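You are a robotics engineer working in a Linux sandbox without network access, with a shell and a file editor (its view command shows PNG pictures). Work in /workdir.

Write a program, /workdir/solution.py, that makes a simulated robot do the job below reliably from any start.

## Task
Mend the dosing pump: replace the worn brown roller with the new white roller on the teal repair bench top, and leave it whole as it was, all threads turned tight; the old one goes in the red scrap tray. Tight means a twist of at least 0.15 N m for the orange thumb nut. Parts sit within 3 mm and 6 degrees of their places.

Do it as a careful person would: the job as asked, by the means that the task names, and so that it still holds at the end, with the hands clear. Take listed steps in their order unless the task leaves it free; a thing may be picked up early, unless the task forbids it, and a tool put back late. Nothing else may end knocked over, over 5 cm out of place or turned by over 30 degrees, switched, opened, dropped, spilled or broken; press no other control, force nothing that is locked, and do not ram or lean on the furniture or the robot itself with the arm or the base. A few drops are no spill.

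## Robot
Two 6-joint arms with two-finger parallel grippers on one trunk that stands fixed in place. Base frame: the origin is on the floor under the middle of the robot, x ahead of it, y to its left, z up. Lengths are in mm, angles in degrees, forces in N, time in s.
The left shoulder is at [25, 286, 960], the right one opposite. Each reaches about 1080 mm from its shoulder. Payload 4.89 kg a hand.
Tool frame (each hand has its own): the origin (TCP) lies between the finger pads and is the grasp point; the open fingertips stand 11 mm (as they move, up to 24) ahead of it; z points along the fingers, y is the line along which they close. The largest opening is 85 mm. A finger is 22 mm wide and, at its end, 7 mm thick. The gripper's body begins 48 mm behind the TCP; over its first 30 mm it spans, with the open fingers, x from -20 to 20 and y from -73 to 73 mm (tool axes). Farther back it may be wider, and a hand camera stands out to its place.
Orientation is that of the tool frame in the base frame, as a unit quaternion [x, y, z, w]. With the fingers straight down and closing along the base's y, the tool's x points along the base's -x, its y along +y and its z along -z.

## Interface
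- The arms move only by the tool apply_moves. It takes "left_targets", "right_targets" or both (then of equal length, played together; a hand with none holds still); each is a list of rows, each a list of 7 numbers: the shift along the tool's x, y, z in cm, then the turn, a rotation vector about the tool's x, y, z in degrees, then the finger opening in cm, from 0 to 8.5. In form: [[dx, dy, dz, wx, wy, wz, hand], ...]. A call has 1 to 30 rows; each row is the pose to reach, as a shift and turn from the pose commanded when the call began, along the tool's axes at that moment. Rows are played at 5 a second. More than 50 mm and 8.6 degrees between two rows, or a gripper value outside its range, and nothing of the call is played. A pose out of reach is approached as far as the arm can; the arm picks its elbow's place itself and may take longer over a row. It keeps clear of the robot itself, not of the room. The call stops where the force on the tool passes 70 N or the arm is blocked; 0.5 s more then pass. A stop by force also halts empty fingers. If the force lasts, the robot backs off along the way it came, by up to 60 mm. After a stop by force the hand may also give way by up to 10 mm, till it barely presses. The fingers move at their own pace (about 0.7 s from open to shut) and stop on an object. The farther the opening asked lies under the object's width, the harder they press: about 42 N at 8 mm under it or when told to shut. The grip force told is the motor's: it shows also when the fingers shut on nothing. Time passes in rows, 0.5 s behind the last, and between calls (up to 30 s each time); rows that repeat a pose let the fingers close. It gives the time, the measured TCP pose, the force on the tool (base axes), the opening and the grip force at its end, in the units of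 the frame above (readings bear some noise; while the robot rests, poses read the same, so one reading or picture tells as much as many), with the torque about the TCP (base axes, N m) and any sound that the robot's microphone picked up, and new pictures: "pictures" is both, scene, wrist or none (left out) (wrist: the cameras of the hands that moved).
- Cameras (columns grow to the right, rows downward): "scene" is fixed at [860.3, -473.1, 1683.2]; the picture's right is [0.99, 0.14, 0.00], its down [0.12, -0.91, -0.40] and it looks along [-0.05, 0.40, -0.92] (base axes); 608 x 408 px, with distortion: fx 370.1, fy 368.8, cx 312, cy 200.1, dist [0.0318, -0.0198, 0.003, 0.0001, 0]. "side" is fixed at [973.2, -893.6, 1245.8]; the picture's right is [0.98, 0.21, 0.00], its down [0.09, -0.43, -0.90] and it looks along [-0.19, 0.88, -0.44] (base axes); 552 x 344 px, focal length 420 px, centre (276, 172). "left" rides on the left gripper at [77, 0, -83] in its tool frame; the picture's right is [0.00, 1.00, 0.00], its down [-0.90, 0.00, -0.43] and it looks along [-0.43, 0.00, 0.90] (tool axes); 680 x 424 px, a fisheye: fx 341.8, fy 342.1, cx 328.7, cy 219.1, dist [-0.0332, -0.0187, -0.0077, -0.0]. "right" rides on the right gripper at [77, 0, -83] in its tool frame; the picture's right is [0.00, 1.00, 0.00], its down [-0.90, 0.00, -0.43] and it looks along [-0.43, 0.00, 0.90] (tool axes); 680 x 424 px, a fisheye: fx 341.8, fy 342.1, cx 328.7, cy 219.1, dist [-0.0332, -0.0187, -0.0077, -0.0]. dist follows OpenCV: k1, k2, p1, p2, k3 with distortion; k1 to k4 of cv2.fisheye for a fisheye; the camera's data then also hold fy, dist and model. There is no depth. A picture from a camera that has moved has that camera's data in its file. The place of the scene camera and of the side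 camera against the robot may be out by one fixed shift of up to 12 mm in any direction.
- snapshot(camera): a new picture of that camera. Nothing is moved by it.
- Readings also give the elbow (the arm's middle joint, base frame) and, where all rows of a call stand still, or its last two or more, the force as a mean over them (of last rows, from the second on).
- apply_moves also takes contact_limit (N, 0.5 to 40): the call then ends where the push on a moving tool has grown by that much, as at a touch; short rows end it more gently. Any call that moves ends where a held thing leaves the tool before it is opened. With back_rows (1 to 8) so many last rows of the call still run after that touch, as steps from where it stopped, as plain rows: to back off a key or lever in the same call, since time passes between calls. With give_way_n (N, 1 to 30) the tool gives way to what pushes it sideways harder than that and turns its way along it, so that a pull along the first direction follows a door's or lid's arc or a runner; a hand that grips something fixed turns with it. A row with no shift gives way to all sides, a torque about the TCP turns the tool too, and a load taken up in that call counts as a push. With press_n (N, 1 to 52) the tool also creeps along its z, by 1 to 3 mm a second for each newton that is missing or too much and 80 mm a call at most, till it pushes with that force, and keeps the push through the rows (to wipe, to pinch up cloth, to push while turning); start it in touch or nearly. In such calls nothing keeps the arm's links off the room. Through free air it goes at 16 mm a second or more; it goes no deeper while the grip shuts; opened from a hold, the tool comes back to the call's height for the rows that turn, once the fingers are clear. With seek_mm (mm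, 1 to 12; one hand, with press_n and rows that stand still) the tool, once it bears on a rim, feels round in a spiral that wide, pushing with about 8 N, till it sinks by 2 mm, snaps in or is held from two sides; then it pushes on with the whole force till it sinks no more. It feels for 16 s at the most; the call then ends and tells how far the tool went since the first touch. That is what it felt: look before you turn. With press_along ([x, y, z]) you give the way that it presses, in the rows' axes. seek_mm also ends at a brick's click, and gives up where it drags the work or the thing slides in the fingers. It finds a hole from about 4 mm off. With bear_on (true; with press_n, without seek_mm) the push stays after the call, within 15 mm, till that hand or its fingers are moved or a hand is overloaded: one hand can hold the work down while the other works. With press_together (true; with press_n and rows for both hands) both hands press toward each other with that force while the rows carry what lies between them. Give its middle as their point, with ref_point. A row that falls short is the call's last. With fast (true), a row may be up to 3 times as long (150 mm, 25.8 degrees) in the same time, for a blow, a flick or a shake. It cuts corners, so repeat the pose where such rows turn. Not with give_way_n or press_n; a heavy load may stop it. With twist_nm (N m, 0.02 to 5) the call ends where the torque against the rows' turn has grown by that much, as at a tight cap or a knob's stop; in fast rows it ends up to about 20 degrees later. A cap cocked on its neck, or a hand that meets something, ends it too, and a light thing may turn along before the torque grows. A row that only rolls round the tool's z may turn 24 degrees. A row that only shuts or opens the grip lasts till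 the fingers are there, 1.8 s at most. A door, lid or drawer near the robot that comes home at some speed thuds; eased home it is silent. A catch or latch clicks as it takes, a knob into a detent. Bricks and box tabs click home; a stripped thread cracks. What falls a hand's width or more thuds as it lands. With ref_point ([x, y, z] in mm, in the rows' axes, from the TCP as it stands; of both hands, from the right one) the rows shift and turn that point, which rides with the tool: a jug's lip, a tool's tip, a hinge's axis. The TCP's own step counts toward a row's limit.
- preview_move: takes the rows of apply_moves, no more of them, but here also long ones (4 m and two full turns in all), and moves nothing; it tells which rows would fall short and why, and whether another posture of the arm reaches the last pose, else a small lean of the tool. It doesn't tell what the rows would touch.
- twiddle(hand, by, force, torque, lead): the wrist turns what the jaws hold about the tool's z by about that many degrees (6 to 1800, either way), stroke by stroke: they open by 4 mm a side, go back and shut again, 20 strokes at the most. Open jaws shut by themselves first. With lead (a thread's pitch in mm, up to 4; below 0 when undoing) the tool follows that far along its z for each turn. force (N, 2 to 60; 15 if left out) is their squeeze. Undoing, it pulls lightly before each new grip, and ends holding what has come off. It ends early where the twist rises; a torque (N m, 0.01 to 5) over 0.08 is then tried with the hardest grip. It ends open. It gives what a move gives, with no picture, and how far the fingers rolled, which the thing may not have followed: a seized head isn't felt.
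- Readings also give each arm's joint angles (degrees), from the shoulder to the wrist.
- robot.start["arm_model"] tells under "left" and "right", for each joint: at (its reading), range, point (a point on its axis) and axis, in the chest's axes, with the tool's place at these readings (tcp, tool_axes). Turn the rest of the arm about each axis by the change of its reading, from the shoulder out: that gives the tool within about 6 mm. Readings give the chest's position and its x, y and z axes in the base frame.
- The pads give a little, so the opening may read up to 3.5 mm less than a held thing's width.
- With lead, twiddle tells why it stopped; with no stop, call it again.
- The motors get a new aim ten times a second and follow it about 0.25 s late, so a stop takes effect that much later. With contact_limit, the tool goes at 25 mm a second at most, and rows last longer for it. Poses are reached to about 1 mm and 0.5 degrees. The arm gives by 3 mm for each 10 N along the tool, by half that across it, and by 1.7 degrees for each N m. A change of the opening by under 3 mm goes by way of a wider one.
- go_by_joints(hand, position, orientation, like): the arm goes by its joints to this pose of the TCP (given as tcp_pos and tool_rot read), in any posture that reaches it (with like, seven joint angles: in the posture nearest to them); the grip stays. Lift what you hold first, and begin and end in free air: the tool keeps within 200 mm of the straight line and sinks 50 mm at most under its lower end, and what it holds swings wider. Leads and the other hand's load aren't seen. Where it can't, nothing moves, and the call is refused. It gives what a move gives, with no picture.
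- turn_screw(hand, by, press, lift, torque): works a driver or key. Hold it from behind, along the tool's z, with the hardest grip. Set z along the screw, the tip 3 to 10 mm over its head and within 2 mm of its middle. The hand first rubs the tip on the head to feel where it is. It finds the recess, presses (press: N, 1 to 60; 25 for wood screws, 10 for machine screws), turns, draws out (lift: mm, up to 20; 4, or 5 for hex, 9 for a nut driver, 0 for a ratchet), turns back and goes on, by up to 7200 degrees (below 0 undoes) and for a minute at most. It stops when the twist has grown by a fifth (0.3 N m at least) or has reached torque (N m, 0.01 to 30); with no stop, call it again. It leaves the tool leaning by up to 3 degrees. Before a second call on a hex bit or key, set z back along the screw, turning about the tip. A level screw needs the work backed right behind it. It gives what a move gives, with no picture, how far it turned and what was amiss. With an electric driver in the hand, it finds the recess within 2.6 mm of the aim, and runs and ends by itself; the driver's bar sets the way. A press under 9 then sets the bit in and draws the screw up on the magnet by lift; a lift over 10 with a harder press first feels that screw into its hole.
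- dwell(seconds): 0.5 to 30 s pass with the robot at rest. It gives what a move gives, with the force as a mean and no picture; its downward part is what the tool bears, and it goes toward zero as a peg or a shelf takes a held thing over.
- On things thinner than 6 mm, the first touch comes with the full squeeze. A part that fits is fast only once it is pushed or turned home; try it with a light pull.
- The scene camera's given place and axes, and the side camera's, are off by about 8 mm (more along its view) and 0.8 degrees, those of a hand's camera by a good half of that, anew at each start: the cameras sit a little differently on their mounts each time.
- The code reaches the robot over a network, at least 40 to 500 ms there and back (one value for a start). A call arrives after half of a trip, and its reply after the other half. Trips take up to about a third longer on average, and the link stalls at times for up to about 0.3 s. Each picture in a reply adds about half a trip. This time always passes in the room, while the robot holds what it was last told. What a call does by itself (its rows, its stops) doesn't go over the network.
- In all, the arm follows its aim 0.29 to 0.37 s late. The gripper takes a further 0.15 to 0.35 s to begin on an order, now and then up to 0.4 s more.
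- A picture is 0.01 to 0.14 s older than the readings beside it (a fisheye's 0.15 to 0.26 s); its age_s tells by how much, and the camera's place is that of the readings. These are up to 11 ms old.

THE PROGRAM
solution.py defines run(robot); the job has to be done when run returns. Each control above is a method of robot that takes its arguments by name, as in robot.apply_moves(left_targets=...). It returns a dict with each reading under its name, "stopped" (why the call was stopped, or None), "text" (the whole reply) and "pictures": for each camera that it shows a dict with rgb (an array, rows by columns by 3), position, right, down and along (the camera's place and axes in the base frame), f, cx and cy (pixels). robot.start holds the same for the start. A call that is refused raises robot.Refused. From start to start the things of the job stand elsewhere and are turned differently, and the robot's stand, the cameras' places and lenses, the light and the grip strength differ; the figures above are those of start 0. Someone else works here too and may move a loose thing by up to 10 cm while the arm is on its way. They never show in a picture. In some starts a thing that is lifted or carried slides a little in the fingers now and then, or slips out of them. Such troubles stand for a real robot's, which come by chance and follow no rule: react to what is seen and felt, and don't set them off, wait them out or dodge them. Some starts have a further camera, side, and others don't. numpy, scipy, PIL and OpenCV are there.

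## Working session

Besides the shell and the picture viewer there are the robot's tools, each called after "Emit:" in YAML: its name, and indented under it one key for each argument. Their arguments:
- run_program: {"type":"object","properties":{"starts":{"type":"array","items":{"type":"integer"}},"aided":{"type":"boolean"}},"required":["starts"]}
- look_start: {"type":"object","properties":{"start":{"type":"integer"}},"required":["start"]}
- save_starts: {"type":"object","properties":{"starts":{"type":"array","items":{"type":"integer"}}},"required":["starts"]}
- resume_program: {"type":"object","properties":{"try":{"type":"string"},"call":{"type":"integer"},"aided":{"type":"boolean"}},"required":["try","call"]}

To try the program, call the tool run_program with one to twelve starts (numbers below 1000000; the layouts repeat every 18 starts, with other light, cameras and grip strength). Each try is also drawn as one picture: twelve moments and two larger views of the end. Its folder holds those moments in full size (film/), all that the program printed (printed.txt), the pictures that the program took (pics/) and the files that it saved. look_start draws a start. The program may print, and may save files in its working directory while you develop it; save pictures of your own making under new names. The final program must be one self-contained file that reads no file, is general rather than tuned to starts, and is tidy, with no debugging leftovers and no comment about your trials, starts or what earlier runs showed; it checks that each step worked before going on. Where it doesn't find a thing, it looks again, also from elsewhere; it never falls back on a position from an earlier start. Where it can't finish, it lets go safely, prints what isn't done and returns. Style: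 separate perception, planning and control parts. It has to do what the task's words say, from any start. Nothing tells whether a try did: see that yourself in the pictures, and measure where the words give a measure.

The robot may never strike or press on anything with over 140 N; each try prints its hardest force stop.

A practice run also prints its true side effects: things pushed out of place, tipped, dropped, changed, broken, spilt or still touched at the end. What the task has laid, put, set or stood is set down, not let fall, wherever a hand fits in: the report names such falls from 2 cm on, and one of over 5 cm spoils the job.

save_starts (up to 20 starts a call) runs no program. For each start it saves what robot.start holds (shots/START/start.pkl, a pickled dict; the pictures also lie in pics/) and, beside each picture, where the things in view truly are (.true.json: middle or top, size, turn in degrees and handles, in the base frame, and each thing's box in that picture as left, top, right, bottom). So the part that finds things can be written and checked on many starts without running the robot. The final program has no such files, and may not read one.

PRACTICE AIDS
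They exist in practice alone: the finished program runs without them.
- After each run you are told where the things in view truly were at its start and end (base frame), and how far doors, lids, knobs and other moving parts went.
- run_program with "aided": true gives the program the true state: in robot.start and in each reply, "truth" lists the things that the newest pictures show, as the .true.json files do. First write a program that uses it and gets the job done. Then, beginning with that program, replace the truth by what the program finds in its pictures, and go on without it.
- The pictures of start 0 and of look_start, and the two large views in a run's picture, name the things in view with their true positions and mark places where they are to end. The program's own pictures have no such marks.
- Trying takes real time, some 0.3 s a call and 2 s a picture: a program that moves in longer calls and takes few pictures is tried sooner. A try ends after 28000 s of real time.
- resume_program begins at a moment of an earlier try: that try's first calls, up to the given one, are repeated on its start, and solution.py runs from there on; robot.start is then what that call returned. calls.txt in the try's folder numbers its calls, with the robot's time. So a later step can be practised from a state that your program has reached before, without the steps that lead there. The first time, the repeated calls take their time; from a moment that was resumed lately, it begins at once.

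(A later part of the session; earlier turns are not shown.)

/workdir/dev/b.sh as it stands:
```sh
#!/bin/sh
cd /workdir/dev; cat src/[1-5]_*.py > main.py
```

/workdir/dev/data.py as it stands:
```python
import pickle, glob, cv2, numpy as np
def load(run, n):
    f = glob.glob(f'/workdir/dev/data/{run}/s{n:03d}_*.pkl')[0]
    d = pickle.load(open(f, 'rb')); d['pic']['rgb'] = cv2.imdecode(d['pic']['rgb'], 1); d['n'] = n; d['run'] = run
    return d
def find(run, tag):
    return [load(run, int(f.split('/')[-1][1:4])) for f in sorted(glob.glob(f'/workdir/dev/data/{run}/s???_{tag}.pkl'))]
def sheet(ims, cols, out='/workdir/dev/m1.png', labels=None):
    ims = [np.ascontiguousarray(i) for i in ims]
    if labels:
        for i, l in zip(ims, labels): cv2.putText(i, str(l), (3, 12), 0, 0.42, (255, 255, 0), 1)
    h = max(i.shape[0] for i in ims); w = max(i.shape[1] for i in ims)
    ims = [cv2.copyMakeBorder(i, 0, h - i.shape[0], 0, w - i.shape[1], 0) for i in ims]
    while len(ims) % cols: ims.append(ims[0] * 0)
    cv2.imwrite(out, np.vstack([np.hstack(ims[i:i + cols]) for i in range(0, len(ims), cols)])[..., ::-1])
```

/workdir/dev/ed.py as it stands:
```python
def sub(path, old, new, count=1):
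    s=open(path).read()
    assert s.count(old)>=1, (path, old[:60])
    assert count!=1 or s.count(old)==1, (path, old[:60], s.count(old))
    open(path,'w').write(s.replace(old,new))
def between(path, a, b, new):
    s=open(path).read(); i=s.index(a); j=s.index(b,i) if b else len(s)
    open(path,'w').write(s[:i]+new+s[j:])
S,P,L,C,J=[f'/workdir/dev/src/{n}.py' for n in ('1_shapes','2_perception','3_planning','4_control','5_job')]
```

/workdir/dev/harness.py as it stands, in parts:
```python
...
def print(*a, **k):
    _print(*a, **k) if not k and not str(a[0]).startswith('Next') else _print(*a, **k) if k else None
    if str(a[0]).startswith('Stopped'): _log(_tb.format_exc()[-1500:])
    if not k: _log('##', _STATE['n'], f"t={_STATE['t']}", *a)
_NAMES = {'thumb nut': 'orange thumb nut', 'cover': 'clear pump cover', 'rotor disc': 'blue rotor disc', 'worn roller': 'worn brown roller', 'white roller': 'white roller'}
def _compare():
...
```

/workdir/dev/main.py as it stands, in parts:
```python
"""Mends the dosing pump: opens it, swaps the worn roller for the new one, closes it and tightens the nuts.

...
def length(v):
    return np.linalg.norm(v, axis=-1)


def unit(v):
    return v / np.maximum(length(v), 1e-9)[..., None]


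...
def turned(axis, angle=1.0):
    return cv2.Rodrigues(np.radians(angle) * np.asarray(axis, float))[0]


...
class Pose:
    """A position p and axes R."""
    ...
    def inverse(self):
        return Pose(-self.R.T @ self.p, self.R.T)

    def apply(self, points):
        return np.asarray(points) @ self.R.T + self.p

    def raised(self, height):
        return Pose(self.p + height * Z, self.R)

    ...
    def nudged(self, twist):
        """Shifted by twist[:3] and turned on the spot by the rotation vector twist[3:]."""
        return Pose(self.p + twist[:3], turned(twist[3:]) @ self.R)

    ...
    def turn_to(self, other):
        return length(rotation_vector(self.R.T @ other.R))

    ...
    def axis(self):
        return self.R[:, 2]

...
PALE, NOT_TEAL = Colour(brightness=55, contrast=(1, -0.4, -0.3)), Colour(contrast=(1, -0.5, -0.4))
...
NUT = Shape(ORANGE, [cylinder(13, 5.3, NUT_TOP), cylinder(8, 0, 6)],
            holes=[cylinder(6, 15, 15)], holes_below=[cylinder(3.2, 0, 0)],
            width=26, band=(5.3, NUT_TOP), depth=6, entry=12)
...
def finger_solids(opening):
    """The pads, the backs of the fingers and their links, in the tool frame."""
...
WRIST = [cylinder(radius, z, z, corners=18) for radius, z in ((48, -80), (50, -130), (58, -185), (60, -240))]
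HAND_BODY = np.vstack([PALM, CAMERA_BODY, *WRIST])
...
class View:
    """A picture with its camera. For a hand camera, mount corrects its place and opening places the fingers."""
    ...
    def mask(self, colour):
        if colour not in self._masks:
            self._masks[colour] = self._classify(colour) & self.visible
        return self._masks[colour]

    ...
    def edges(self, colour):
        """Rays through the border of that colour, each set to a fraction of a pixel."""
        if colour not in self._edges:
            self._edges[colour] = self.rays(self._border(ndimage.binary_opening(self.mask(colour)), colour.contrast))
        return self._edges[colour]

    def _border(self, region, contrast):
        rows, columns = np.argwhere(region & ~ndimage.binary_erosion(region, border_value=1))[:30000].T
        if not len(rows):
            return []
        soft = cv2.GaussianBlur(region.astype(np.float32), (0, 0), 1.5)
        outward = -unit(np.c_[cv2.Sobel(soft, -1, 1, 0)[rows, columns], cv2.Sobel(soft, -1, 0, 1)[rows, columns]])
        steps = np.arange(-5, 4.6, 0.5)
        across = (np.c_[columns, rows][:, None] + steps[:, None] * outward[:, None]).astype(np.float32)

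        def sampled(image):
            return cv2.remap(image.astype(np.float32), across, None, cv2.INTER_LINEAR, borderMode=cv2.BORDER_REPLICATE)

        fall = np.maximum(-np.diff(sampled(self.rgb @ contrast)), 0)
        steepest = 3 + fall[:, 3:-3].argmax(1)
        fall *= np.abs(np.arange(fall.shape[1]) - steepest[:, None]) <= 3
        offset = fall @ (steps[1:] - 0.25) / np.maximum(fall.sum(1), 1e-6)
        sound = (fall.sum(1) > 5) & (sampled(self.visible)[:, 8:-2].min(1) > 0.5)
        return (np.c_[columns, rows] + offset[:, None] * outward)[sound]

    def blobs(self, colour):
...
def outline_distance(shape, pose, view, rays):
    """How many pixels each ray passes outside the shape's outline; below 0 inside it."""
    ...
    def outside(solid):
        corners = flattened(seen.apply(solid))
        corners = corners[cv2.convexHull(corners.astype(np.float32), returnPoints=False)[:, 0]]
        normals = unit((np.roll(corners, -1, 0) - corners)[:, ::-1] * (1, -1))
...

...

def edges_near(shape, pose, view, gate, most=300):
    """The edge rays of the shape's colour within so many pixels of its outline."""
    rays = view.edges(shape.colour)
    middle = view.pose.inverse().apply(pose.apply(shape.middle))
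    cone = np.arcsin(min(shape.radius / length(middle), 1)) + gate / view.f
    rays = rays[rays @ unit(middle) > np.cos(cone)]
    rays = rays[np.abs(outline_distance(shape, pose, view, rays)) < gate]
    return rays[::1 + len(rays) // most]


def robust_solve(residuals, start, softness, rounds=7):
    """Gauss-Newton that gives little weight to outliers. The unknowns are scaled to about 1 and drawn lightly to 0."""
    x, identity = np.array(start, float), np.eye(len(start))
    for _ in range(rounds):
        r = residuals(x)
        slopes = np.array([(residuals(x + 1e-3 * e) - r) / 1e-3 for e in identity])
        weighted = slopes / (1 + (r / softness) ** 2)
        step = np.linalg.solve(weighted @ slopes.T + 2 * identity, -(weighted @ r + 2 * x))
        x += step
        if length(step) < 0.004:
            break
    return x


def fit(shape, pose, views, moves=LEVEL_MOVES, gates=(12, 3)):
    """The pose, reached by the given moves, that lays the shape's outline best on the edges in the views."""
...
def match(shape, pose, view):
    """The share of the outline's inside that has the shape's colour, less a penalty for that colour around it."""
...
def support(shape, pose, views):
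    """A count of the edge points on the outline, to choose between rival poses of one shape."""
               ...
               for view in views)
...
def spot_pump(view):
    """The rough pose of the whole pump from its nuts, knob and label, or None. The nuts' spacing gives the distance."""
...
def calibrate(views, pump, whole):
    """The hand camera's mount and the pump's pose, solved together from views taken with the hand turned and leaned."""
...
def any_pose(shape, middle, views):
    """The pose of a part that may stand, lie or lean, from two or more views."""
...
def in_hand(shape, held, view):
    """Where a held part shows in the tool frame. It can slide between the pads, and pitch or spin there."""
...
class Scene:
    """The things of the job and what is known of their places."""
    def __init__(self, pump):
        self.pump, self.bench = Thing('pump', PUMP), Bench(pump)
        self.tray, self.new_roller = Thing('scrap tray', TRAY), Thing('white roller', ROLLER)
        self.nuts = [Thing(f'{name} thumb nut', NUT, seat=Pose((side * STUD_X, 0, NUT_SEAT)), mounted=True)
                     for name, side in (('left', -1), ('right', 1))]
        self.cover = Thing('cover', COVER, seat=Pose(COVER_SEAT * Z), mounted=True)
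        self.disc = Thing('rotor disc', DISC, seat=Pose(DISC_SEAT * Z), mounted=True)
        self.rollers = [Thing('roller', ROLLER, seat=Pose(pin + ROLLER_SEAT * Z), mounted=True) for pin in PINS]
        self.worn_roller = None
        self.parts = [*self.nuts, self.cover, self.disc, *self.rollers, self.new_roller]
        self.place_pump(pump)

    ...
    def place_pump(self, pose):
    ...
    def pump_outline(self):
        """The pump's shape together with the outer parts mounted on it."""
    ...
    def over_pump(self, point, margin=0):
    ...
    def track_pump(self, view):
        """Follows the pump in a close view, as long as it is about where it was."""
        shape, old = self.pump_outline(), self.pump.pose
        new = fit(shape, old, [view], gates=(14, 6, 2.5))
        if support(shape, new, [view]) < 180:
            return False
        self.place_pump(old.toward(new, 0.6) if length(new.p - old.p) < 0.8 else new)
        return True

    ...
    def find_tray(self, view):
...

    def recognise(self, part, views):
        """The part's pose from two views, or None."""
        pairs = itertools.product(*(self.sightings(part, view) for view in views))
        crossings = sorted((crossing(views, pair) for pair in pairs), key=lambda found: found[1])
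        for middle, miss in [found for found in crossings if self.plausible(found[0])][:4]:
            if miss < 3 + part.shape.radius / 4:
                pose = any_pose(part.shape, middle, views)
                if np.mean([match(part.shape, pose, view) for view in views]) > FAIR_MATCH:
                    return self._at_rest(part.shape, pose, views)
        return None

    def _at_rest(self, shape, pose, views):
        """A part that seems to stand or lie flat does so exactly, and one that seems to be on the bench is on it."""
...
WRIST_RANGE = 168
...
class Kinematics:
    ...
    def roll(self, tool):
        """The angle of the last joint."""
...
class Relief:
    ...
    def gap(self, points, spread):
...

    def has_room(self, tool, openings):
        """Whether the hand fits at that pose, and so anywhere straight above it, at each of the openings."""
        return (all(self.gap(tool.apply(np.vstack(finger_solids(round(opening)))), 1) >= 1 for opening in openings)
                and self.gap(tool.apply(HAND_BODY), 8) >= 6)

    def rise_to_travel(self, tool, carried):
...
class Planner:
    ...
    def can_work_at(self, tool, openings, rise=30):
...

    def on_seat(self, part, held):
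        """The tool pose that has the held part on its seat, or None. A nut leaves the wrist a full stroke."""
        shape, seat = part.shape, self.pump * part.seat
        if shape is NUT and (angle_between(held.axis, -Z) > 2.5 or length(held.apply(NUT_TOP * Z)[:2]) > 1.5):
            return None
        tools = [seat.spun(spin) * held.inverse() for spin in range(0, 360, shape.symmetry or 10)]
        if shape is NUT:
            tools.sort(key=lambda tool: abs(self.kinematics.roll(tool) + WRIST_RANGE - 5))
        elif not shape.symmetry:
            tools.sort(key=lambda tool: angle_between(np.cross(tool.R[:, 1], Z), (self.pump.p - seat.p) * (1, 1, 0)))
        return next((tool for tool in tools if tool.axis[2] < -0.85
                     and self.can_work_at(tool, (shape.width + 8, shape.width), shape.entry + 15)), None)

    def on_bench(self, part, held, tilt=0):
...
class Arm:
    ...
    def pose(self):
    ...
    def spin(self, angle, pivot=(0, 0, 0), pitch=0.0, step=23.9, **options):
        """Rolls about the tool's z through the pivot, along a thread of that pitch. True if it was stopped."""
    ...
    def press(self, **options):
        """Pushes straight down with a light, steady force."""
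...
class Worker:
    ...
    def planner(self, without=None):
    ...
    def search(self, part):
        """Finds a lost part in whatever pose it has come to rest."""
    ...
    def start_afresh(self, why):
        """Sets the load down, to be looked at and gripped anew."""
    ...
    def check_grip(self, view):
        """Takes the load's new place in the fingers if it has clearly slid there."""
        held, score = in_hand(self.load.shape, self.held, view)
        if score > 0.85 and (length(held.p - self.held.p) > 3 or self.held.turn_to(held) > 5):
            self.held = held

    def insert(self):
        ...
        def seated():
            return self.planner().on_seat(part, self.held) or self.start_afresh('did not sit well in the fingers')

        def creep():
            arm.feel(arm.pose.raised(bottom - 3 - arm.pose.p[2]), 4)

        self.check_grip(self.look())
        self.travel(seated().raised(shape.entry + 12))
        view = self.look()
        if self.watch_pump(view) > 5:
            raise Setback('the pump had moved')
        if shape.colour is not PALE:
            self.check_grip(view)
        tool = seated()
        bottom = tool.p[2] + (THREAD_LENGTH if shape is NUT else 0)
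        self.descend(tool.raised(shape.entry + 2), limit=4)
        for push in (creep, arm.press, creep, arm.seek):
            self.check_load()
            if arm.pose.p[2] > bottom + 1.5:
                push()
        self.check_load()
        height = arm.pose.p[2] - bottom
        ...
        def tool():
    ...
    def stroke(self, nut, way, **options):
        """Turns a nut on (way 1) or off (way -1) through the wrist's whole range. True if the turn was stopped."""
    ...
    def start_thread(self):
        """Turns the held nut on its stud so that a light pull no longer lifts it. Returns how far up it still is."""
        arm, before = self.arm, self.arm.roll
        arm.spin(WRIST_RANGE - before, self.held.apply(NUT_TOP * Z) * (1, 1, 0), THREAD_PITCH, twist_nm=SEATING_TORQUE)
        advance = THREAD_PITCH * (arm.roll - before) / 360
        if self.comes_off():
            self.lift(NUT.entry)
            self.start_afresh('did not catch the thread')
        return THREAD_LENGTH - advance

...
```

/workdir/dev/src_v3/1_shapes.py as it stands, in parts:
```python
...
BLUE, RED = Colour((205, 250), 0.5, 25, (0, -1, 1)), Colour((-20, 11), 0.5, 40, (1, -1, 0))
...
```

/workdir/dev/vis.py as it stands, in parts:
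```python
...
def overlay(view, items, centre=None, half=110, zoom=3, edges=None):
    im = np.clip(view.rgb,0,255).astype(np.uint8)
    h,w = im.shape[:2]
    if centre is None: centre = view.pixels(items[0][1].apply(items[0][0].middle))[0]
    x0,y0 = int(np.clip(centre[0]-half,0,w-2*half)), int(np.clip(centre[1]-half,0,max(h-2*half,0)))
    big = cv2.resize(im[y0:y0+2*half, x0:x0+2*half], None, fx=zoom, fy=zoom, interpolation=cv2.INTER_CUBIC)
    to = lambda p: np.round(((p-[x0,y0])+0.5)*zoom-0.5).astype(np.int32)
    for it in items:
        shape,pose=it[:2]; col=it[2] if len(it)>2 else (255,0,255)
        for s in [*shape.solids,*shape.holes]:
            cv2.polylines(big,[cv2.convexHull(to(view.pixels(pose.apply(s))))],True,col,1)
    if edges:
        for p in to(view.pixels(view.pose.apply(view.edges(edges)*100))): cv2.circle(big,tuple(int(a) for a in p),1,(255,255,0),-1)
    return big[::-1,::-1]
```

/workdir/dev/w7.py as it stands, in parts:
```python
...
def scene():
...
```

```bash
cd /workdir/dev; python - <<'E'
from ed import *
sub(P,'''        """Rays through the border of that colour, each set to a fraction of a pixel."""
        if colour not in self._edges:
            self._edges[colour] = self.rays(self._border(ndimage.binary_opening(self.mask(colour)), colour.contrast))
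        return self._edges[colour]
''','''        """Pairs of rays: one through the border of that colour, to a fraction of a pixel, and one a pixel outside."""
        if colour not in self._edges:
            pairs = self._border(ndimage.binary_opening(self.mask(colour)), colour.contrast)
            self._edges[colour] = self.rays(pairs).reshape(-1, 2, 3)
        return self._edges[colour]
''')
sub(P,'''        return (np.c_[columns, rows] + offset[:, None] * outward)[sound]
''','''        border = np.c_[columns, rows] + offset[:, None] * outward
        return np.stack([border, border + outward], axis=1)[sound]
''')
between(P,'def edges_near','def robust_solve','''def edges_near(shape, pose, view, gate, most=300):
    """The edge rays of the shape's colour within so many pixels of its outline, but for those that face against it."""
    pairs = view.edges(shape.colour)
    middle = view.pose.inverse().apply(pose.apply(shape.middle))
    cone = np.arcsin(min(shape.radius / length(middle), 1)) + gate / view.f
    pairs = pairs[pairs[:, 0] @ unit(middle) > np.cos(cone)]
    on, beyond = outline_distance(shape, pose, view, pairs.reshape(-1, 3)).reshape(-1, 2).T
    rays = pairs[(np.abs(on) < gate) & (beyond > on - 0.3), 0]
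    return rays[::1 + len(rays) // most]


''')
E
./b.sh; sed -i 's/view.edges(edges)\*100/view.edges(edges)[:,0]*100/' vis.py
cat > x2.py <<'E'
import sys,re,importlib,time
from data import *
import main as N, main_v3 as O
runs=sys.argv[1].split(',')
rng=np.random.default_rng(0)
res={'O':[], 'N':[]}
for run in runs:
    L=open(f'data/{run}/log.txt').read().split('\n')
    ns=[int(L[i-1].split()[0]) for i,l in enumerate(L) if '> track_pump' in l and 'snapshot' in L[i-1]]
    for n in ns:
        d=load(run,n); T=d['truth']
        pump=next((t for t in T if t['name']=='dosing pump'),None)
        p0=np.array(d['pump'][0]); 
        cal=[l for l in L if l.startswith('  calibrate')][-1]
        m=re.search(r'\] (\[.*?\]) (\S+)',cal); true=np.array(eval(m[1])); yaw=float(m[2])
        shifts=[(0,0,0)]+[(*rng.normal(0,3,2),rng.normal(0,1.5)) for _ in range(3)]
        row={}
        for k,M in (('O',O),('N',N)):
            v=M.View(d['pic'],d['mount'],d['w']); base=M.Pose(true,M.turned(M.Z,yaw)); errs=[]
            for s in shifts:
                sc=M.Scene(base.nudged(np.r_[s[0],s[1],0,0,0,s[2]]))
                for part,name in ((sc.nuts[0],'orange thumb nut'),(sc.nuts[1],'orange thumb nut'),(sc.cover,'clear pump cover')):
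                    mid=(base*part.seat).apply(part.shape.middle)
                    part.mounted=any(t['name']==name and np.linalg.norm(mid-t['centre'])<8 for t in T)
                ok=sc.track_pump(v); errs.append(np.linalg.norm(sc.pump.pose.p-true) if ok else 99)
            res[k].append(errs); row[k]=np.round(errs,1)
        if max(row['O'].max(),row['N'].max())>2.0: print(run,n,row,flush=True)
for k in res:
    e=np.array(res[k]); print(k,len(e),'bad',(e>2.2).sum(0),'median',np.median(e[:,1:]).round(2),np.percentile(e[:,1:],90).round(2))
E
(python x2.py r14_39,r14_34,r14_35,r14_36,r14_37,r14_38 > x2a.log 2>&1 &) ; timeout 560 python x2.py r14_40,r14_41,r13_30,r13_31,r12_26,r11_22 > x2b.log 2>&1; sleep 5; cat x2a.log x2b.log
```

```text
r14_39 233 {'O': array([0.3, 8. , 0.5, 0.5]), 'N': array([0.3, 0.5, 0.5, 0.5])}
r14_39 256 {'O': array([0.2, 6.1, 0.4, 6. ]), 'N': array([0.2, 0.4, 0.4, 0.4])}
r14_39 299 {'O': array([0.3, 7.2, 0.5, 0.5]), 'N': array([0.3, 0.5, 0.5, 0.5])}
O 95 bad [0 3 0 1] median 0.32 0.85
N 95 bad [0 0 0 0] median 0.31 0.76
r13_31 188 {'O': array([ 0.1, 99. ,  0.1,  0.1]), 'N': array([0.1, 0.1, 0.1, 0.1])}
O 98 bad [0 1 0 0] median 0.32 0.7
N 98 bad [0 0 0 0] median 0.32 0.68
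```

```bash
cd /workdir/dev; cat > x3.py <<'E'
import sys,re,time
from data import *
import main as N, main_v3 as O
runs=sys.argv[1].split(',')
rng=np.random.default_rng(0)
NAMES={'thumb nut':'orange thumb nut','cover':'clear pump cover','rotor disc':'blue rotor disc','worn roller':'worn brown roller','white roller':'white roller'}
stat={}
def add(kind,k,v): stat.setdefault(kind,{}).setdefault(k,[]).append(v)
def shape_of(M,name):
    if 'nut' in name: return M.NUT
    if 'cover' in name: return M.COVER
    if 'disc' in name: return M.DISC
    return M.ROLLER if 'white' in name else M.replace(M.ROLLER,colour=M.replace(M.BROWN,hues=(12,34)))
for run in runs:
    L=open(f'data/{run}/log.txt').read().split('\n')
    snaps=[(i,int(l.split()[0]),l.split()[2]) for i,l in enumerate(L) if re.match(r'\d+ snapshot',l)]
    ci=[i for i,l in enumerate(L) if l.startswith('  calibrate')][-1]
    m=re.search(r'calibrate (\d+) .*?\] (\[.*?\]) (\S+)',L[ci]); true=np.array(eval(m[2])); yaw=float(m[3])
    cal=[load(run,n) for i,n,c in snaps if i<ci and c=='right'][-int(m[1]):]; first=load(run,snaps[0][1])
    out={}
    for k,M in (('O',O),('N',N)):
        v0=M.View(first['pic']); r=M.spot_pump(v0); sc=M.Scene(r); okt=sc.find_tray(v0)
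        vs=[M.View(d['pic'],np.zeros(6),d['w']) for d in cal]; near=M.spot_pump(vs[0]); sc.place_pump(near)
        mount,pump,mis=M.calibrate(vs,near,sc.pump_outline())
        out[k]=f'rough {np.round(r.p-true)} near {np.round(near.p-true)} cal {np.round(pump.p-true,2)} {pump.yaw:.2f} {mis:.2f} tray {okt and sc.tray.pose.p.round()[:2]}'
    print(run,'O',out['O'],'\n       N',out['N'],flush=True)
    for i,l in enumerate(L):
        if l.startswith('  > recognise') or l.startswith('  > confirm'):
            pname=l.split(None,2)[2].strip(); name=next(v for k,v in NAMES.items() if pname.endswith(k))
            rec='recognise' in l
            ds=[load(run,n) for j,n,c in snaps if j<i][-(2 if rec else 1):]
            T=[t for d in ds for t in d['truth'] or [] if t['name']==name]
            if not T: continue
            t=min(T,key=lambda t:np.linalg.norm((t['centre']-ds[-1]['p'])[:2]))
            if np.linalg.norm((t['centre']-ds[-1]['p'])[:2])>60: continue
            row={}; sh=rng.normal(0,1.5,2)
            for k,M in (('O',O),('N',N)):
                shape=shape_of(M,name); vs=[M.View(d['pic'],d['mount'],d['w']) for d in ds]; c=np.array(t['centre'])
                if rec:
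                    pose=M.any_pose(shape,c+np.r_[sh,0],vs); sc=M.Scene(M.Pose(true,M.turned(M.Z,yaw))); pose=sc._at_rest(shape,pose,vs)
                elif t['tilt']<2:
                    pose=M.fit(shape,M.Pose([*(c[:2]+sh),t['foot_top_z'][0]],M.turned(M.Z,t['yaw'])),vs)
                else: break
                tt=t['tilt'] if not shape.reversible else min(t['tilt'],180-t['tilt'])
                row[k]=(round(float(np.linalg.norm((pose.apply(shape.middle)-c)[:2])),1),round(abs(pose.tilt-tt)),round(np.mean([M.match(shape,pose,v) for v in vs]),2))
                add(('rec ' if rec else 'conf ')+name,k,row[k])
            if row and (abs(row['O'][0]-row['N'][0])>0.8 or abs(row['O'][1]-row['N'][1])>4): print('  ',run,ds[-1]['n'],l,t['tilt'],row,flush=True)
for kind,v in sorted(stat.items()): print(kind,len(v['O']),{k:(np.mean(x,0).round(2).tolist(),np.max(x,0)[:2].tolist()) for k,x in v.items()})
E
(python x3.py r11_22,r11_23,r11_24,r11_25,r12_26,r12_27,r14_39 > x3a.log 2>&1 &) ; timeout 570 python x3.py r12_28,r12_29,r13_30,r13_31,r13_32,r13_33,r14_40 > x3b.log 2>&1; cat x3a.log x3b.log
```

```text
r11_22 O rough [ 12. -16. -25.] near [ 2.  2. -4.] cal [0.   0.   0.02] -45.00 0.26 tray [1034. -402.] 
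       N rough [ 12. -16. -25.] near [ 2.  2. -4.] cal [0.   0.   0.02] -45.00 0.26 tray [1034. -402.]
r11_23 O rough [ -1.   4. -13.] near [ 1. -2.  1.] cal [-0.   -0.    0.01] -45.08 0.26 tray [1057. -278.] 
       N rough [ -1.   4. -13.] near [ 1. -2.  1.] cal [-0.   -0.    0.01] -45.08 0.26 tray [1057. -278.]
r11_24 O rough [12.  4. -5.] near [-5. -3.  7.] cal [ 0.   -0.01  0.01] -44.90 0.27 tray [1069. -274.] 
       N rough [12.  4. -5.] near [-5. -3.  7.] cal [ 0.   -0.01  0.01] -44.90 0.27 tray [1069. -274.]
r11_25 O rough [ 0. -4.  5.] near [ 4. -7.  4.] cal [ 0.01 -0.01  0.01] -45.08 0.29 tray [1057. -284.] 
       N rough [ 0. -4.  5.] near [ 4. -7.  4.] cal [ 0.01 -0.01  0.01] -45.08 0.29 tray [1057. -284.]
   r11_25 222   > recognise white roller  0 {'O': (6.0, 13, np.float64(0.26)), 'N': (3.3, 24, np.float64(0.45))}
r12_26 O rough [16. -6. -3.] near [-4.  3.  3.] cal [ 0.  0. -0.] -44.89 0.27 tray [1074. -284.] 
       N rough [16. -6. -3.] near [-4.  3.  3.] cal [0. 0. 0.] -44.89 0.27 tray [1074. -284.]
   r12_26 34   > recognise white roller  0 {'O': (2.1, 50, np.float64(0.8)), 'N': (0.3, 0, np.float64(0.99))}
   r12_26 319   > confirm left thumb nut  0 {'O': (7.0, 0, np.float64(0.29)), 'N': (0.4, 0, np.float64(1.0))}
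r12_27 O rough [-14.  -6.  -3.] near [-1. -6. -2.] cal [-0.  0. -0.] -45.01 0.33 tray [1045. -283.] 
       N rough [-14.  -6.  -3.] near [-1. -6. -2.] cal [-0.  0. -0.] -45.00 0.33 tray [1045. -283.]
r14_39 O rough [8. 6. 5.] near [ 4. -2.  2.] cal [ 0.  0. -0.] -44.87 0.26 tray [1007. -234.] 
       N rough [8. 6. 5.] near [ 4. -2.  4.] cal [ 0.  0. -0.] -44.87 0.26 tray [1007. -234.]
conf blue rotor disc 27 {'O': ([0.98, 0.0, 0.98], [2.2, 0.0]), 'N': ([0.99, 0.0, 0.98], [2.2, 0.0])}
conf clear pump cover 29 {'O': ([0.76, 0.0, 0.96], [1.3, 0.0]), 'N': ([0.76, 0.0, 0.96], [1.3, 0.0])}
conf orange thumb nut 42 {'O': ([1.07, 0.17, 0.98], [7.0, 1.0]), 'N': ([0.91, 0.17, 1.0], [1.7, 1.0])}
conf white roller 18 {'O': ([1.05, 0.0, 0.93], [2.0, 0.0]), 'N': ([1.06, 0.0, 0.93], [2.0, 0.0])}
rec blue rotor disc 6 {'O': ([0.7, 0.0, 0.98], [1.0, 0.0]), 'N': ([0.7, 0.0, 0.98], [1.0, 0.0])}
rec clear pump cover 5 {'O': ([0.98, 0.0, 0.96], [1.0, 0.0]), 'N': ([0.98, 0.0, 0.96], [1.0, 0.0])}
rec orange thumb nut 15 {'O': ([0.68, 0.0, 1.0], [1.7, 0.0]), 'N': ([0.69, 0.0, 1.0], [1.7, 0.0])}
rec white roller 11 {'O': ([1.34, 5.73, 0.91], [6.0, 50.0]), 'N': ([0.93, 2.18, 0.94], [3.3, 24.0])}
rec worn brown roller 2 {'O': ([0.75, 0.0, 0.9], [0.8, 0.0]), 'N': ([0.75, 0.0, 0.9], [0.8, 0.0])}
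r12_28 O rough [-16. -16. -10.] near [ 3. -1. -1.] cal [ 0. -0. -0.] -45.05 0.29 tray [1042. -289.] 
       N rough [-16. -16. -10.] near [ 3. -1. -1.] cal [ 0. -0. -0.] -45.05 0.29 tray [1042. -289.]
   r12_28 137   > recognise cover  37 {'O': (1.5, 1, np.float64(0.82)), 'N': (6.6, 6, np.float64(0.69))}
r12_29 O rough [-11.  -9. -13.] near [ 0.  1. -7.] cal [ 0. -0.  0.] -45.11 0.26 tray [1044. -291.] 
       N rough [-11.  -9. -13.] near [ 0.  1. -7.] cal [ 0. -0.  0.] -45.11 0.26 tray [1044. -291.]
   r12_29 230   > recognise white roller  0 {'O': (3.4, 90, np.float64(0.3)), 'N': (5.1, 14, np.float64(0.42))}
   r12_29 396   > confirm left thumb nut  0 {'O': (0.2, 0, np.float64(0.01)), 'N': (1.3, 0, np.float64(0.02))}
r13_30 O rough [ 16. -10. -13.] near [-2. -5.  0.] cal [-0. -0. -0.] -45.13 0.25 tray [1076. -285.] 
       N rough [ 16. -10. -13.] near [-2. -5.  0.] cal [-0. -0. -0.] -45.13 0.25 tray [1076. -285.]
r13_31 O rough [7. 5. 7.] near [ 2.  2. -8.] cal [-0. -0.  0.] -45.09 0.28 tray [1062. -275.] 
       N rough [7. 5. 7.] near [ 2.  2. -8.] cal [ 0. -0. -0.] -45.09 0.28 tray [1062. -275.]
r13_32 O rough [-0. 11. -6.] near [-1. -4.  5.] cal [ 0. -0.  0.] -44.98 0.30 tray [1058. -266.] 
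       N rough [-0. 11. -6.] near [-1. -4.  5.] cal [ 0. -0.  0.] -44.98 0.30 tray [1058. -266.]
   r13_32 259   > confirm white roller  0 {'O': (5.9, 0, np.float64(0.14)), 'N': (0.7, 0, np.float64(0.98))}
r13_33 O rough [ 14. -15. -12.] near [-8. -2. -5.] cal [0. 0. 0.] -44.88 0.30 tray [ 976. -367.] 
       N rough [ 14. -15. -12.] near [-8. -2. -5.] cal [ 0.  0. -0.] -44.88 0.30 tray [ 976. -367.]
r14_40 O rough [ -5.   7. -10.] near [-1. -2. -8.] cal [-0. -0. -0.] -45.02 0.29 tray [1018. -377.] 
       N rough [ -5.   7. -10.] near [-1. -2. -8.] cal [-0. -0. -0.] -45.02 0.29 tray [1018. -377.]
conf blue rotor disc 26 {'O': ([0.9, 0.0, 0.96], [1.8, 0.0]), 'N': ([0.9, 0.0, 0.96], [1.8, 0.0])}
conf clear pump cover 23 {'O': ([0.56, 0.0, 0.96], [1.5, 0.0]), 'N': ([0.56, 0.0, 0.96], [1.5, 0.0])}
conf orange thumb nut 42 {'O': ([0.85, 0.07, 0.72], [2.4, 1.0]), 'N': ([0.86, 0.07, 0.72], [1.9, 1.0])}
conf white roller 13 {'O': ([1.15, 0.0, 0.86], [5.9, 0.0]), 'N': ([0.75, 0.0, 0.93], [1.8, 0.0])}
rec blue rotor disc 10 {'O': ([0.71, 0.3, 0.99], [1.1, 2.0]), 'N': ([0.72, 0.2, 0.99], [1.2, 2.0])}
rec clear pump cover 8 {'O': ([0.9, 0.75, 0.93], [2.8, 5.0]), 'N': ([1.44, 1.0, 0.92], [6.6, 6.0])}
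rec orange thumb nut 25 {'O': ([0.62, 0.0, 1.0], [1.0, 0.0]), 'N': ([0.62, 0.0, 1.0], [1.0, 0.0])}
rec white roller 12 {'O': ([0.69, 7.5, 0.93], [3.4, 90.0]), 'N': ([0.83, 1.17, 0.94], [5.1, 14.0])}
rec worn brown roller 7 {'O': ([0.44, 0.0, 0.88], [1.2, 0.0]), 'N': ([0.44, 0.0, 0.88], [1.2, 0.0])}
```

```bash
cd /workdir/dev; python - <<'E'
from ed import *
sub(P,'''        new = fit(shape, old, [view], gates=(14, 6, 2.5))
        if support(shape, new, [view]) < 180:
''','''        rivals = [fit(shape, old, [view], gates=gates) for gates in ((4, 2.5), (14, 6, 2.5))]
        new = max(rivals, key=lambda pose: support(shape, pose, [view]))
        if support(shape, new, [view]) < 180:
''')
sub(L,'''    def has_room(self, tool, openings):
        """Whether the hand fits at that pose, and so anywhere straight above it, at each of the openings."""
        return (all(self.gap(tool.apply(np.vstack(finger_solids(round(opening)))), 1) >= 1 for opening in openings)
                and self.gap(tool.apply(HAND_BODY), 8) >= 6)
''','''    def has_room(self, tool, openings):
        """Whether the hand fits at that pose, and so anywhere straight above it, at each of the openings."""
        return (all(self.gap(tool.apply(np.vstack(finger_solids(round(opening)))), 1) >= 1 for opening in openings)
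                and self.gap(tool.apply(HAND_BODY), 8) >= 6)
''')
sub(L,'''    def on_seat(self, part, held):
        """The tool pose that has the held part on its seat, or None. A nut leaves the wrist a full stroke."""
''','''    def on_seat(self, part, held, slack=0):
        """The tool pose that has the held part on its seat, or None. The fingers may lack slack mm of headroom."""
''')
sub(L,'''        if shape is NUT:
            tools.sort(key=lambda tool: abs(self.kinematics.roll(tool) + WRIST_RANGE - 5))
''','''        if shape is NUT:
            # This leaves the wrist a full stroke for starting the thread.
            tools.sort(key=lambda tool: abs(self.kinematics.roll(tool) + WRIST_RANGE - 5))
''')
sub(L,'''        return next((tool for tool in tools if tool.axis[2] < -0.85
                     and self.can_work_at(tool, (shape.width + 8, shape.width), shape.entry + 15)), None)
''','''        openings = (shape.width + 8, shape.width)
        return next((tool for tool in tools if tool.axis[2] < -0.85
                     and self.can_work_at(tool.raised(slack), openings, shape.entry + 15 - slack)), None)
''')
sub(C,'''        """Takes the load's new place in the fingers if it has clearly slid there."""
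        held, score''','''        """Takes the load's new place in the fingers if it has clearly slid there. The pump would mask a pale load."""
        if self.load.shape.colour is PALE and self.scene.over_pump(view.tool.p):
            return
        held, score''')
sub(C,'''            return self.planner().on_seat(part, self.held) or self.start_afresh('did not sit well in the fingers')
''','''            choices = (self.planner().on_seat(part, self.held, slack) for slack in (0, 2))
            return next(filter(None, choices), None) or self.start_afresh('did not sit well in the fingers')
''')
sub(C,'''        if shape.colour is not PALE:
            self.check_grip(view)
''','''        self.check_grip(view)
''')
sub(C,'''        arm, before = self.arm, self.arm.roll
        arm.spin(WRIST''','''        arm, before = self.arm, self.arm.roll
        arm.press()
        arm.spin(WRIST''')
E
./b.sh; awk 'length>120' main.py; cd ..; grep -h -A1 '> check_grip' runs/014_*/log.txt | grep -c match; grep -h -B1 'in_hand' runs/014_*/log.txt dev/data/r1[123]_*/log.txt | grep -v '^--' | paste - - | python -c "
import sys,re,numpy as np
for l in sys.stdin:
    m=re.search(r'match (.*) (\S+)\s+in_hand (\[.*?\]) (\[.*?\])',l)
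    if not m: continue
    a,b=np.linalg.norm(eval(m[3])),np.linalg.norm(eval(m[4]))
    if a>2 or b>3: print(m[1],m[2],m[3],m[4])
"; cat dev/inject.py
```

```text
74
None 0.82 [1.0, -1.0, -4.5] [0.0, 2.9, -1.3]
None 0.88 [2.1, -0.6, -4.4] [0.0, 2.4, -1.5]
None 0.96 [-0.2, 0.1, -2.7] [0.0, -4.3, -0.1]
(205, 250) 0.81 [0.2, -0.1, 5.6] [-0.0, 8.0, 0.3]
orange 0.88 [-2.0, -0.1, 2.8] [-0.0, 1.5, -0.0]
orange 0.9 [-1.9, -0.1, 3.2] [-0.0, 1.4, -0.0]
orange 0.88 [-2.0, 0.0, 3.0] [-0.0, 1.6, -0.1]
orange 0.88 [-1.9, -0.0, 3.1] [0.0, 1.7, 0.1]
orange 0.87 [-2.0, -0.1, 2.7] [-0.0, 2.0, -0.0]
orange 0.88 [-1.9, -0.1, 2.8] [0.0, 2.0, 0.1]
orange 0.89 [-1.9, -0.0, 2.9] [0.0, 1.9, -0.0]
orange 0.88 [-2.2, -0.1, 3.0] [-0.0, 1.8, -0.1]
orange 0.89 [-2.1, -0.0, 3.1] [0.0, 1.5, 0.1]
orange 0.85 [-2.2, -0.0, 2.9] [-0.0, 1.7, -0.2]
orange 0.86 [-2.0, -0.0, 2.9] [-0.0, 1.9, 0.0]
blue 0.96 [-1.2, 0.1, 1.6] [0.0, -0.4, 0.2]
blue 0.82 [0.7, 0.1, 3.4] [-0.0, 6.5, 0.1]
orange 0.8 [-1.8, 0.2, 3.0] [0.0, 1.2, -0.0]
orange 0.9 [-1.8, 0.0, 3.2] [0.0, 1.6, -0.3]
orange 0.81 [-1.8, 0.1, 3.5] [-0.0, 0.9, 0.0]
orange 0.91 [-1.6, 0.1, 3.6] [0.0, 1.6, -0.0]
orange 0.82 [-2.1, 0.2, 3.4] [-0.0, 1.3, -0.0]
orange 0.91 [-2.0, 0.1, 3.4] [0.0, 1.8, 0.1]
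orange 0.8 [-1.6, 0.1, 3.5] [-0.0, 0.2, 0.1]
orange 0.9 [-1.4, 0.1, 3.4] [-0.0, 1.1, -0.0]
orange 0.81 [-2.0, 0.1, 3.2] [-0.0, 1.1, 0.1]
orange 0.91 [-1.9, 0.0, 3.2] [-0.0, 1.5, 0.1]
orange 0.79 [-2.4, 0.1, 3.6] [0.0, 0.8, 0.1]
orange 0.91 [-1.9, 0.1, 3.1] [-0.0, 1.9, -0.0]
orange 0.77 [-2.2, 0.1, 3.1] [-0.0, 1.3, -0.1]
orange 0.85 [-2.0, 0.0, 2.9] [0.0, 2.2, 0.1]
orange 0.82 [-2.2, 0.1, 3.3] [-0.0, 1.1, 0.1]
blue 0.98 [-0.0, -0.0, 2.3] [0.0, -2.6, 0.4]
blue 0.99 [-0.6, 0.0, 1.2] [-0.0, -0.2, 5.1]
blue 0.99 [3.2, -0.2, 4.0] [-0.1, 1.0, 1.6]
pale 0.96 [-0.2, 0.1, 3.7] [-0.0, -2.2, -0.2]
None 0.99 [3.1, 0.0, 0.6] [0.0, 3.3, -0.2]

# ---- injected drops (development only) ----
_INJ = {'load': None, 'left': None, 'done': set(), 'rng': None, 'step': ''}
_P_DROP, _P_EARLY, _P_SLIDE = 0.85, 0.8, 0.15
_play = Arm._play
def _play2(self, steps, **options):
    w = _STATE['worker']
    if _INJ['rng'] is None: _INJ['rng'] = np.random.default_rng(int(abs(sum(self.robot.start['right_tcp_pos'])) * 10 + float(self.robot.start['pictures']['scene']['rgb'].mean()) * 1000))
    rng, load = _INJ['rng'], getattr(w, 'load', None)
    if load is not _INJ['load']:
        _INJ['load'], _INJ['left'] = load, None
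        key = load and (load.name, w.scene.new_roller.seat is None, w.scene.new_roller.mounted)
        if load and key not in _INJ['done']:
            _INJ['done'].add(key)
            if rng.random() < _P_DROP: _INJ['left'] = rng.uniform(15, 62) if rng.random() < _P_EARLY else rng.uniform(60, 200)
    if load and _INJ['left'] is not None and self.side == 'right' and 'twist_nm' not in options and 'press_n' not in options:
        way = np.cumsum([length(b.p - a.p) for a, b in zip([Pose(), *steps], steps)])
        if way[-1] > _INJ['left'] and rng.random() < _P_SLIDE:
            _INJ['left'] = None
            t = np.array([rng.normal(0, 1.5), 0, -rng.uniform(1, 4), 0, rng.normal(0, 4), 0])
            c = w.held.apply(np.mean(load.shape.band) * Z)
            w.held = Pose(c + t[:3], turned(t[3:])) * Pose(-c) * w.held
            print(f'INJECTED slide of {load.name}', _r(t))
            return _play(self, steps, **options)
        if way[-1] > _INJ['left']:
            k = int(np.searchsorted(way, _INJ['left'])); before = ([Pose(), *steps])[k]
            last = before.toward(steps[k], 1 - (way[k] - _INJ['left']) / max(length(steps[k].p - before.p), 1e-6))
            _INJ['left'] = None
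            _play(self, [*steps[:k], last], **options)
            self.opening = self.width + 6; _play(self, [Pose()]); self.opening = 0; _play(self, [Pose()])
            print(f'INJECTED drop of {load.name} at', _r(w.scene.pump.pose.inverse().apply((self.pose * w.held).p)), 'width', self.width)
            return True
        _INJ['left'] -= way[-1]
    return _play(self, steps, **options)
Arm._play = _play2
```

```bash
cd /workdir/dev; grep -c -E 'in_hand \[-(1\.[4-9]|2\.[0-4]), -?0\.[0-2], (2\.[7-9]|3\.[0-6])' data/r1*/log.txt | grep -v ':0'; cat > x4.py <<'E'
import sys,re,time
from data import *
import main as N, main_v3 as O
rng=np.random.default_rng(0)
stat={}
for run in sys.argv[1].split(','):
    L=open(f'data/{run}/log.txt').read().split('\n')
    snaps=[(i,int(l.split()[0])) for i,l in enumerate(L) if re.match(r'\d+ snapshot',l)]
    for i,l in enumerate(L):
        if '> check_grip' not in l: continue
        d=load(run,[n for j,n in snaps if j<i][-1])
        T=[t for t in d['truth'] if 'centre' in t and np.linalg.norm(t['centre']-d['p'])<32 and t['tilt']<2]
        if not T: continue
        t=min(T,key=lambda t:np.linalg.norm(t['centre']-d['p']-(0,0,15))); name=t['name']; row={}; sh=rng.normal(0,0.5,3)
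        for k,M in (('O',O),('N',N)):
            shape=M.NUT if 'nut' in name else M.COVER if 'cover' in name else M.DISC if 'disc' in name else M.ROLLER
            v=M.View(d['pic'],d['mount'],d['w']); pose=M.Pose(np.r_[t['centre'][:2],t['foot_top_z'][0]]+sh,M.turned(M.Z,t['yaw']))
            held=M.Pose(d['p'],d['R']).inverse()*pose
            h,s=M.in_hand(shape,held,v); row[k]=(round(float(np.linalg.norm(h.p-held.p)),1),round(float(held.turn_to(h)),1),round(float(s),2))
            stat.setdefault(name,{}).setdefault(k,[]).append(row[k])
        if max(row['O'][0],row['N'][0])>2.5 or max(row['O'][1],row['N'][1])>3.5: print(run,d['n'],name,round(d['p'][2]),row)
for kind,v in sorted(stat.items()): print(kind,len(v['O']),{k:(np.mean(x,0).round(2).tolist(),np.max(x,0)[:2].tolist()) for k,x in v.items()})
E
python x4.py r14_34,r14_35,r14_36,r14_37,r14_38,r14_39,r14_40,r14_41,r13_30,r13_31,r13_32,r13_33,r12_26,r12_27,r12_28,r12_29,r11_22,r11_23
```

```text
data/r11_23/log.txt:11
data/r11_25/log.txt:15
r14_36 211 blue rotor disc 849 {'O': (3.0, 1.4, 0.98), 'N': (3.0, 1.4, 0.98)}
r14_39 258 clear pump cover 858 {'O': (4.5, 3.5, 0.82), 'N': (3.6, 2.7, 0.79)}
r14_39 268 clear pump cover 859 {'O': (4.0, 2.9, 0.89), 'N': (3.7, 3.2, 0.89)}
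r14_39 296 clear pump cover 786 {'O': (2.5, 4.3, 0.96), 'N': (2.5, 4.3, 0.96)}
r14_40 207 blue rotor disc 783 {'O': (5.2, 7.9, 0.81), 'N': (1.3, 0.5, 0.77)}
blue rotor disc 16 {'O': ([1.88, 1.14, 0.96], [5.2, 7.9]), 'N': ([1.63, 0.68, 0.95], [3.0, 1.4])}
clear pump cover 13 {'O': ([1.98, 1.08, 0.92], [4.5, 4.3]), 'N': ([1.9, 1.06, 0.93], [3.7, 4.3])}
orange thumb nut 36 {'O': ([1.25, 0.42, 1.0], [2.1, 1.1]), 'N': ([1.25, 0.42, 1.0], [2.1, 1.1])}
white roller 9 {'O': ([1.14, 1.08, 0.96], [2.3, 1.8]), 'N': ([1.14, 1.08, 0.96], [2.3, 1.8])}
```

```bash
cd /workdir/dev; grep -B2 -A1 -E 'match .* 0\.[0-7][0-9]?$' data/r14_40/log.txt data/r14_37/log.txt| cut -c1-120 | grep -v dwell | grep -v '^--'; cat > x5.py <<'E'
from data import *; from vis import *
import re
ims=[]
for run,n in (('r14_40',207),('r14_39',296)):
    d=load(run,n); v=View(d['pic'],d['mount'],d['w'])
    col=BLUE if run=='r14_40' else PALE
    im=np.clip(v.rgb,0,255).astype(np.uint8)
    m=im.copy(); m[~v.mask(col)]//=4
    ims+= [im[::-1,::-1],m[::-1,::-1]]
sheet(ims,2)
E
python x5.py
```

```text
data/r14_40/log.txt-  > track_pump 
data/r14_40/log.txt-  < track_pump True cpu 0.1
data/r14_40/log.txt:    match (205, 250) 0.57
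data/r14_40/log.txt-  > take_off rotor disc
data/r14_40/log.txt-150 snapshot right
data/r14_40/log.txt-  > confirm rotor disc 
data/r14_40/log.txt:    match (205, 250) 0.71
data/r14_40/log.txt-  < confirm True cpu 0.1
data/r14_40/log.txt-198 snapshot right
data/r14_40/log.txt-  > confirm rotor disc 
data/r14_40/log.txt:    match (205, 250) 0.7
data/r14_40/log.txt-  < confirm True cpu 0.1
data/r14_40/log.txt-204 snapshot right
data/r14_40/log.txt-  > confirm rotor disc 
data/r14_40/log.txt:    match (205, 250) 0.76
data/r14_40/log.txt-  < confirm True cpu 0.1
data/r14_40/log.txt-  < track_pump True cpu 0.1
data/r14_40/log.txt-  > check_grip 
data/r14_40/log.txt:    match (205, 250) 0.77
data/r14_40/log.txt-    in_hand [-0.6, -0.1, 1.8] [-0.0, -0.2, 0.7]
data/r14_37/log.txt-  > track_pump 
data/r14_37/log.txt-  < track_pump True cpu 0.1
data/r14_37/log.txt:    match (205, 250) 0.73
data/r14_37/log.txt-  > take_off rotor disc
```

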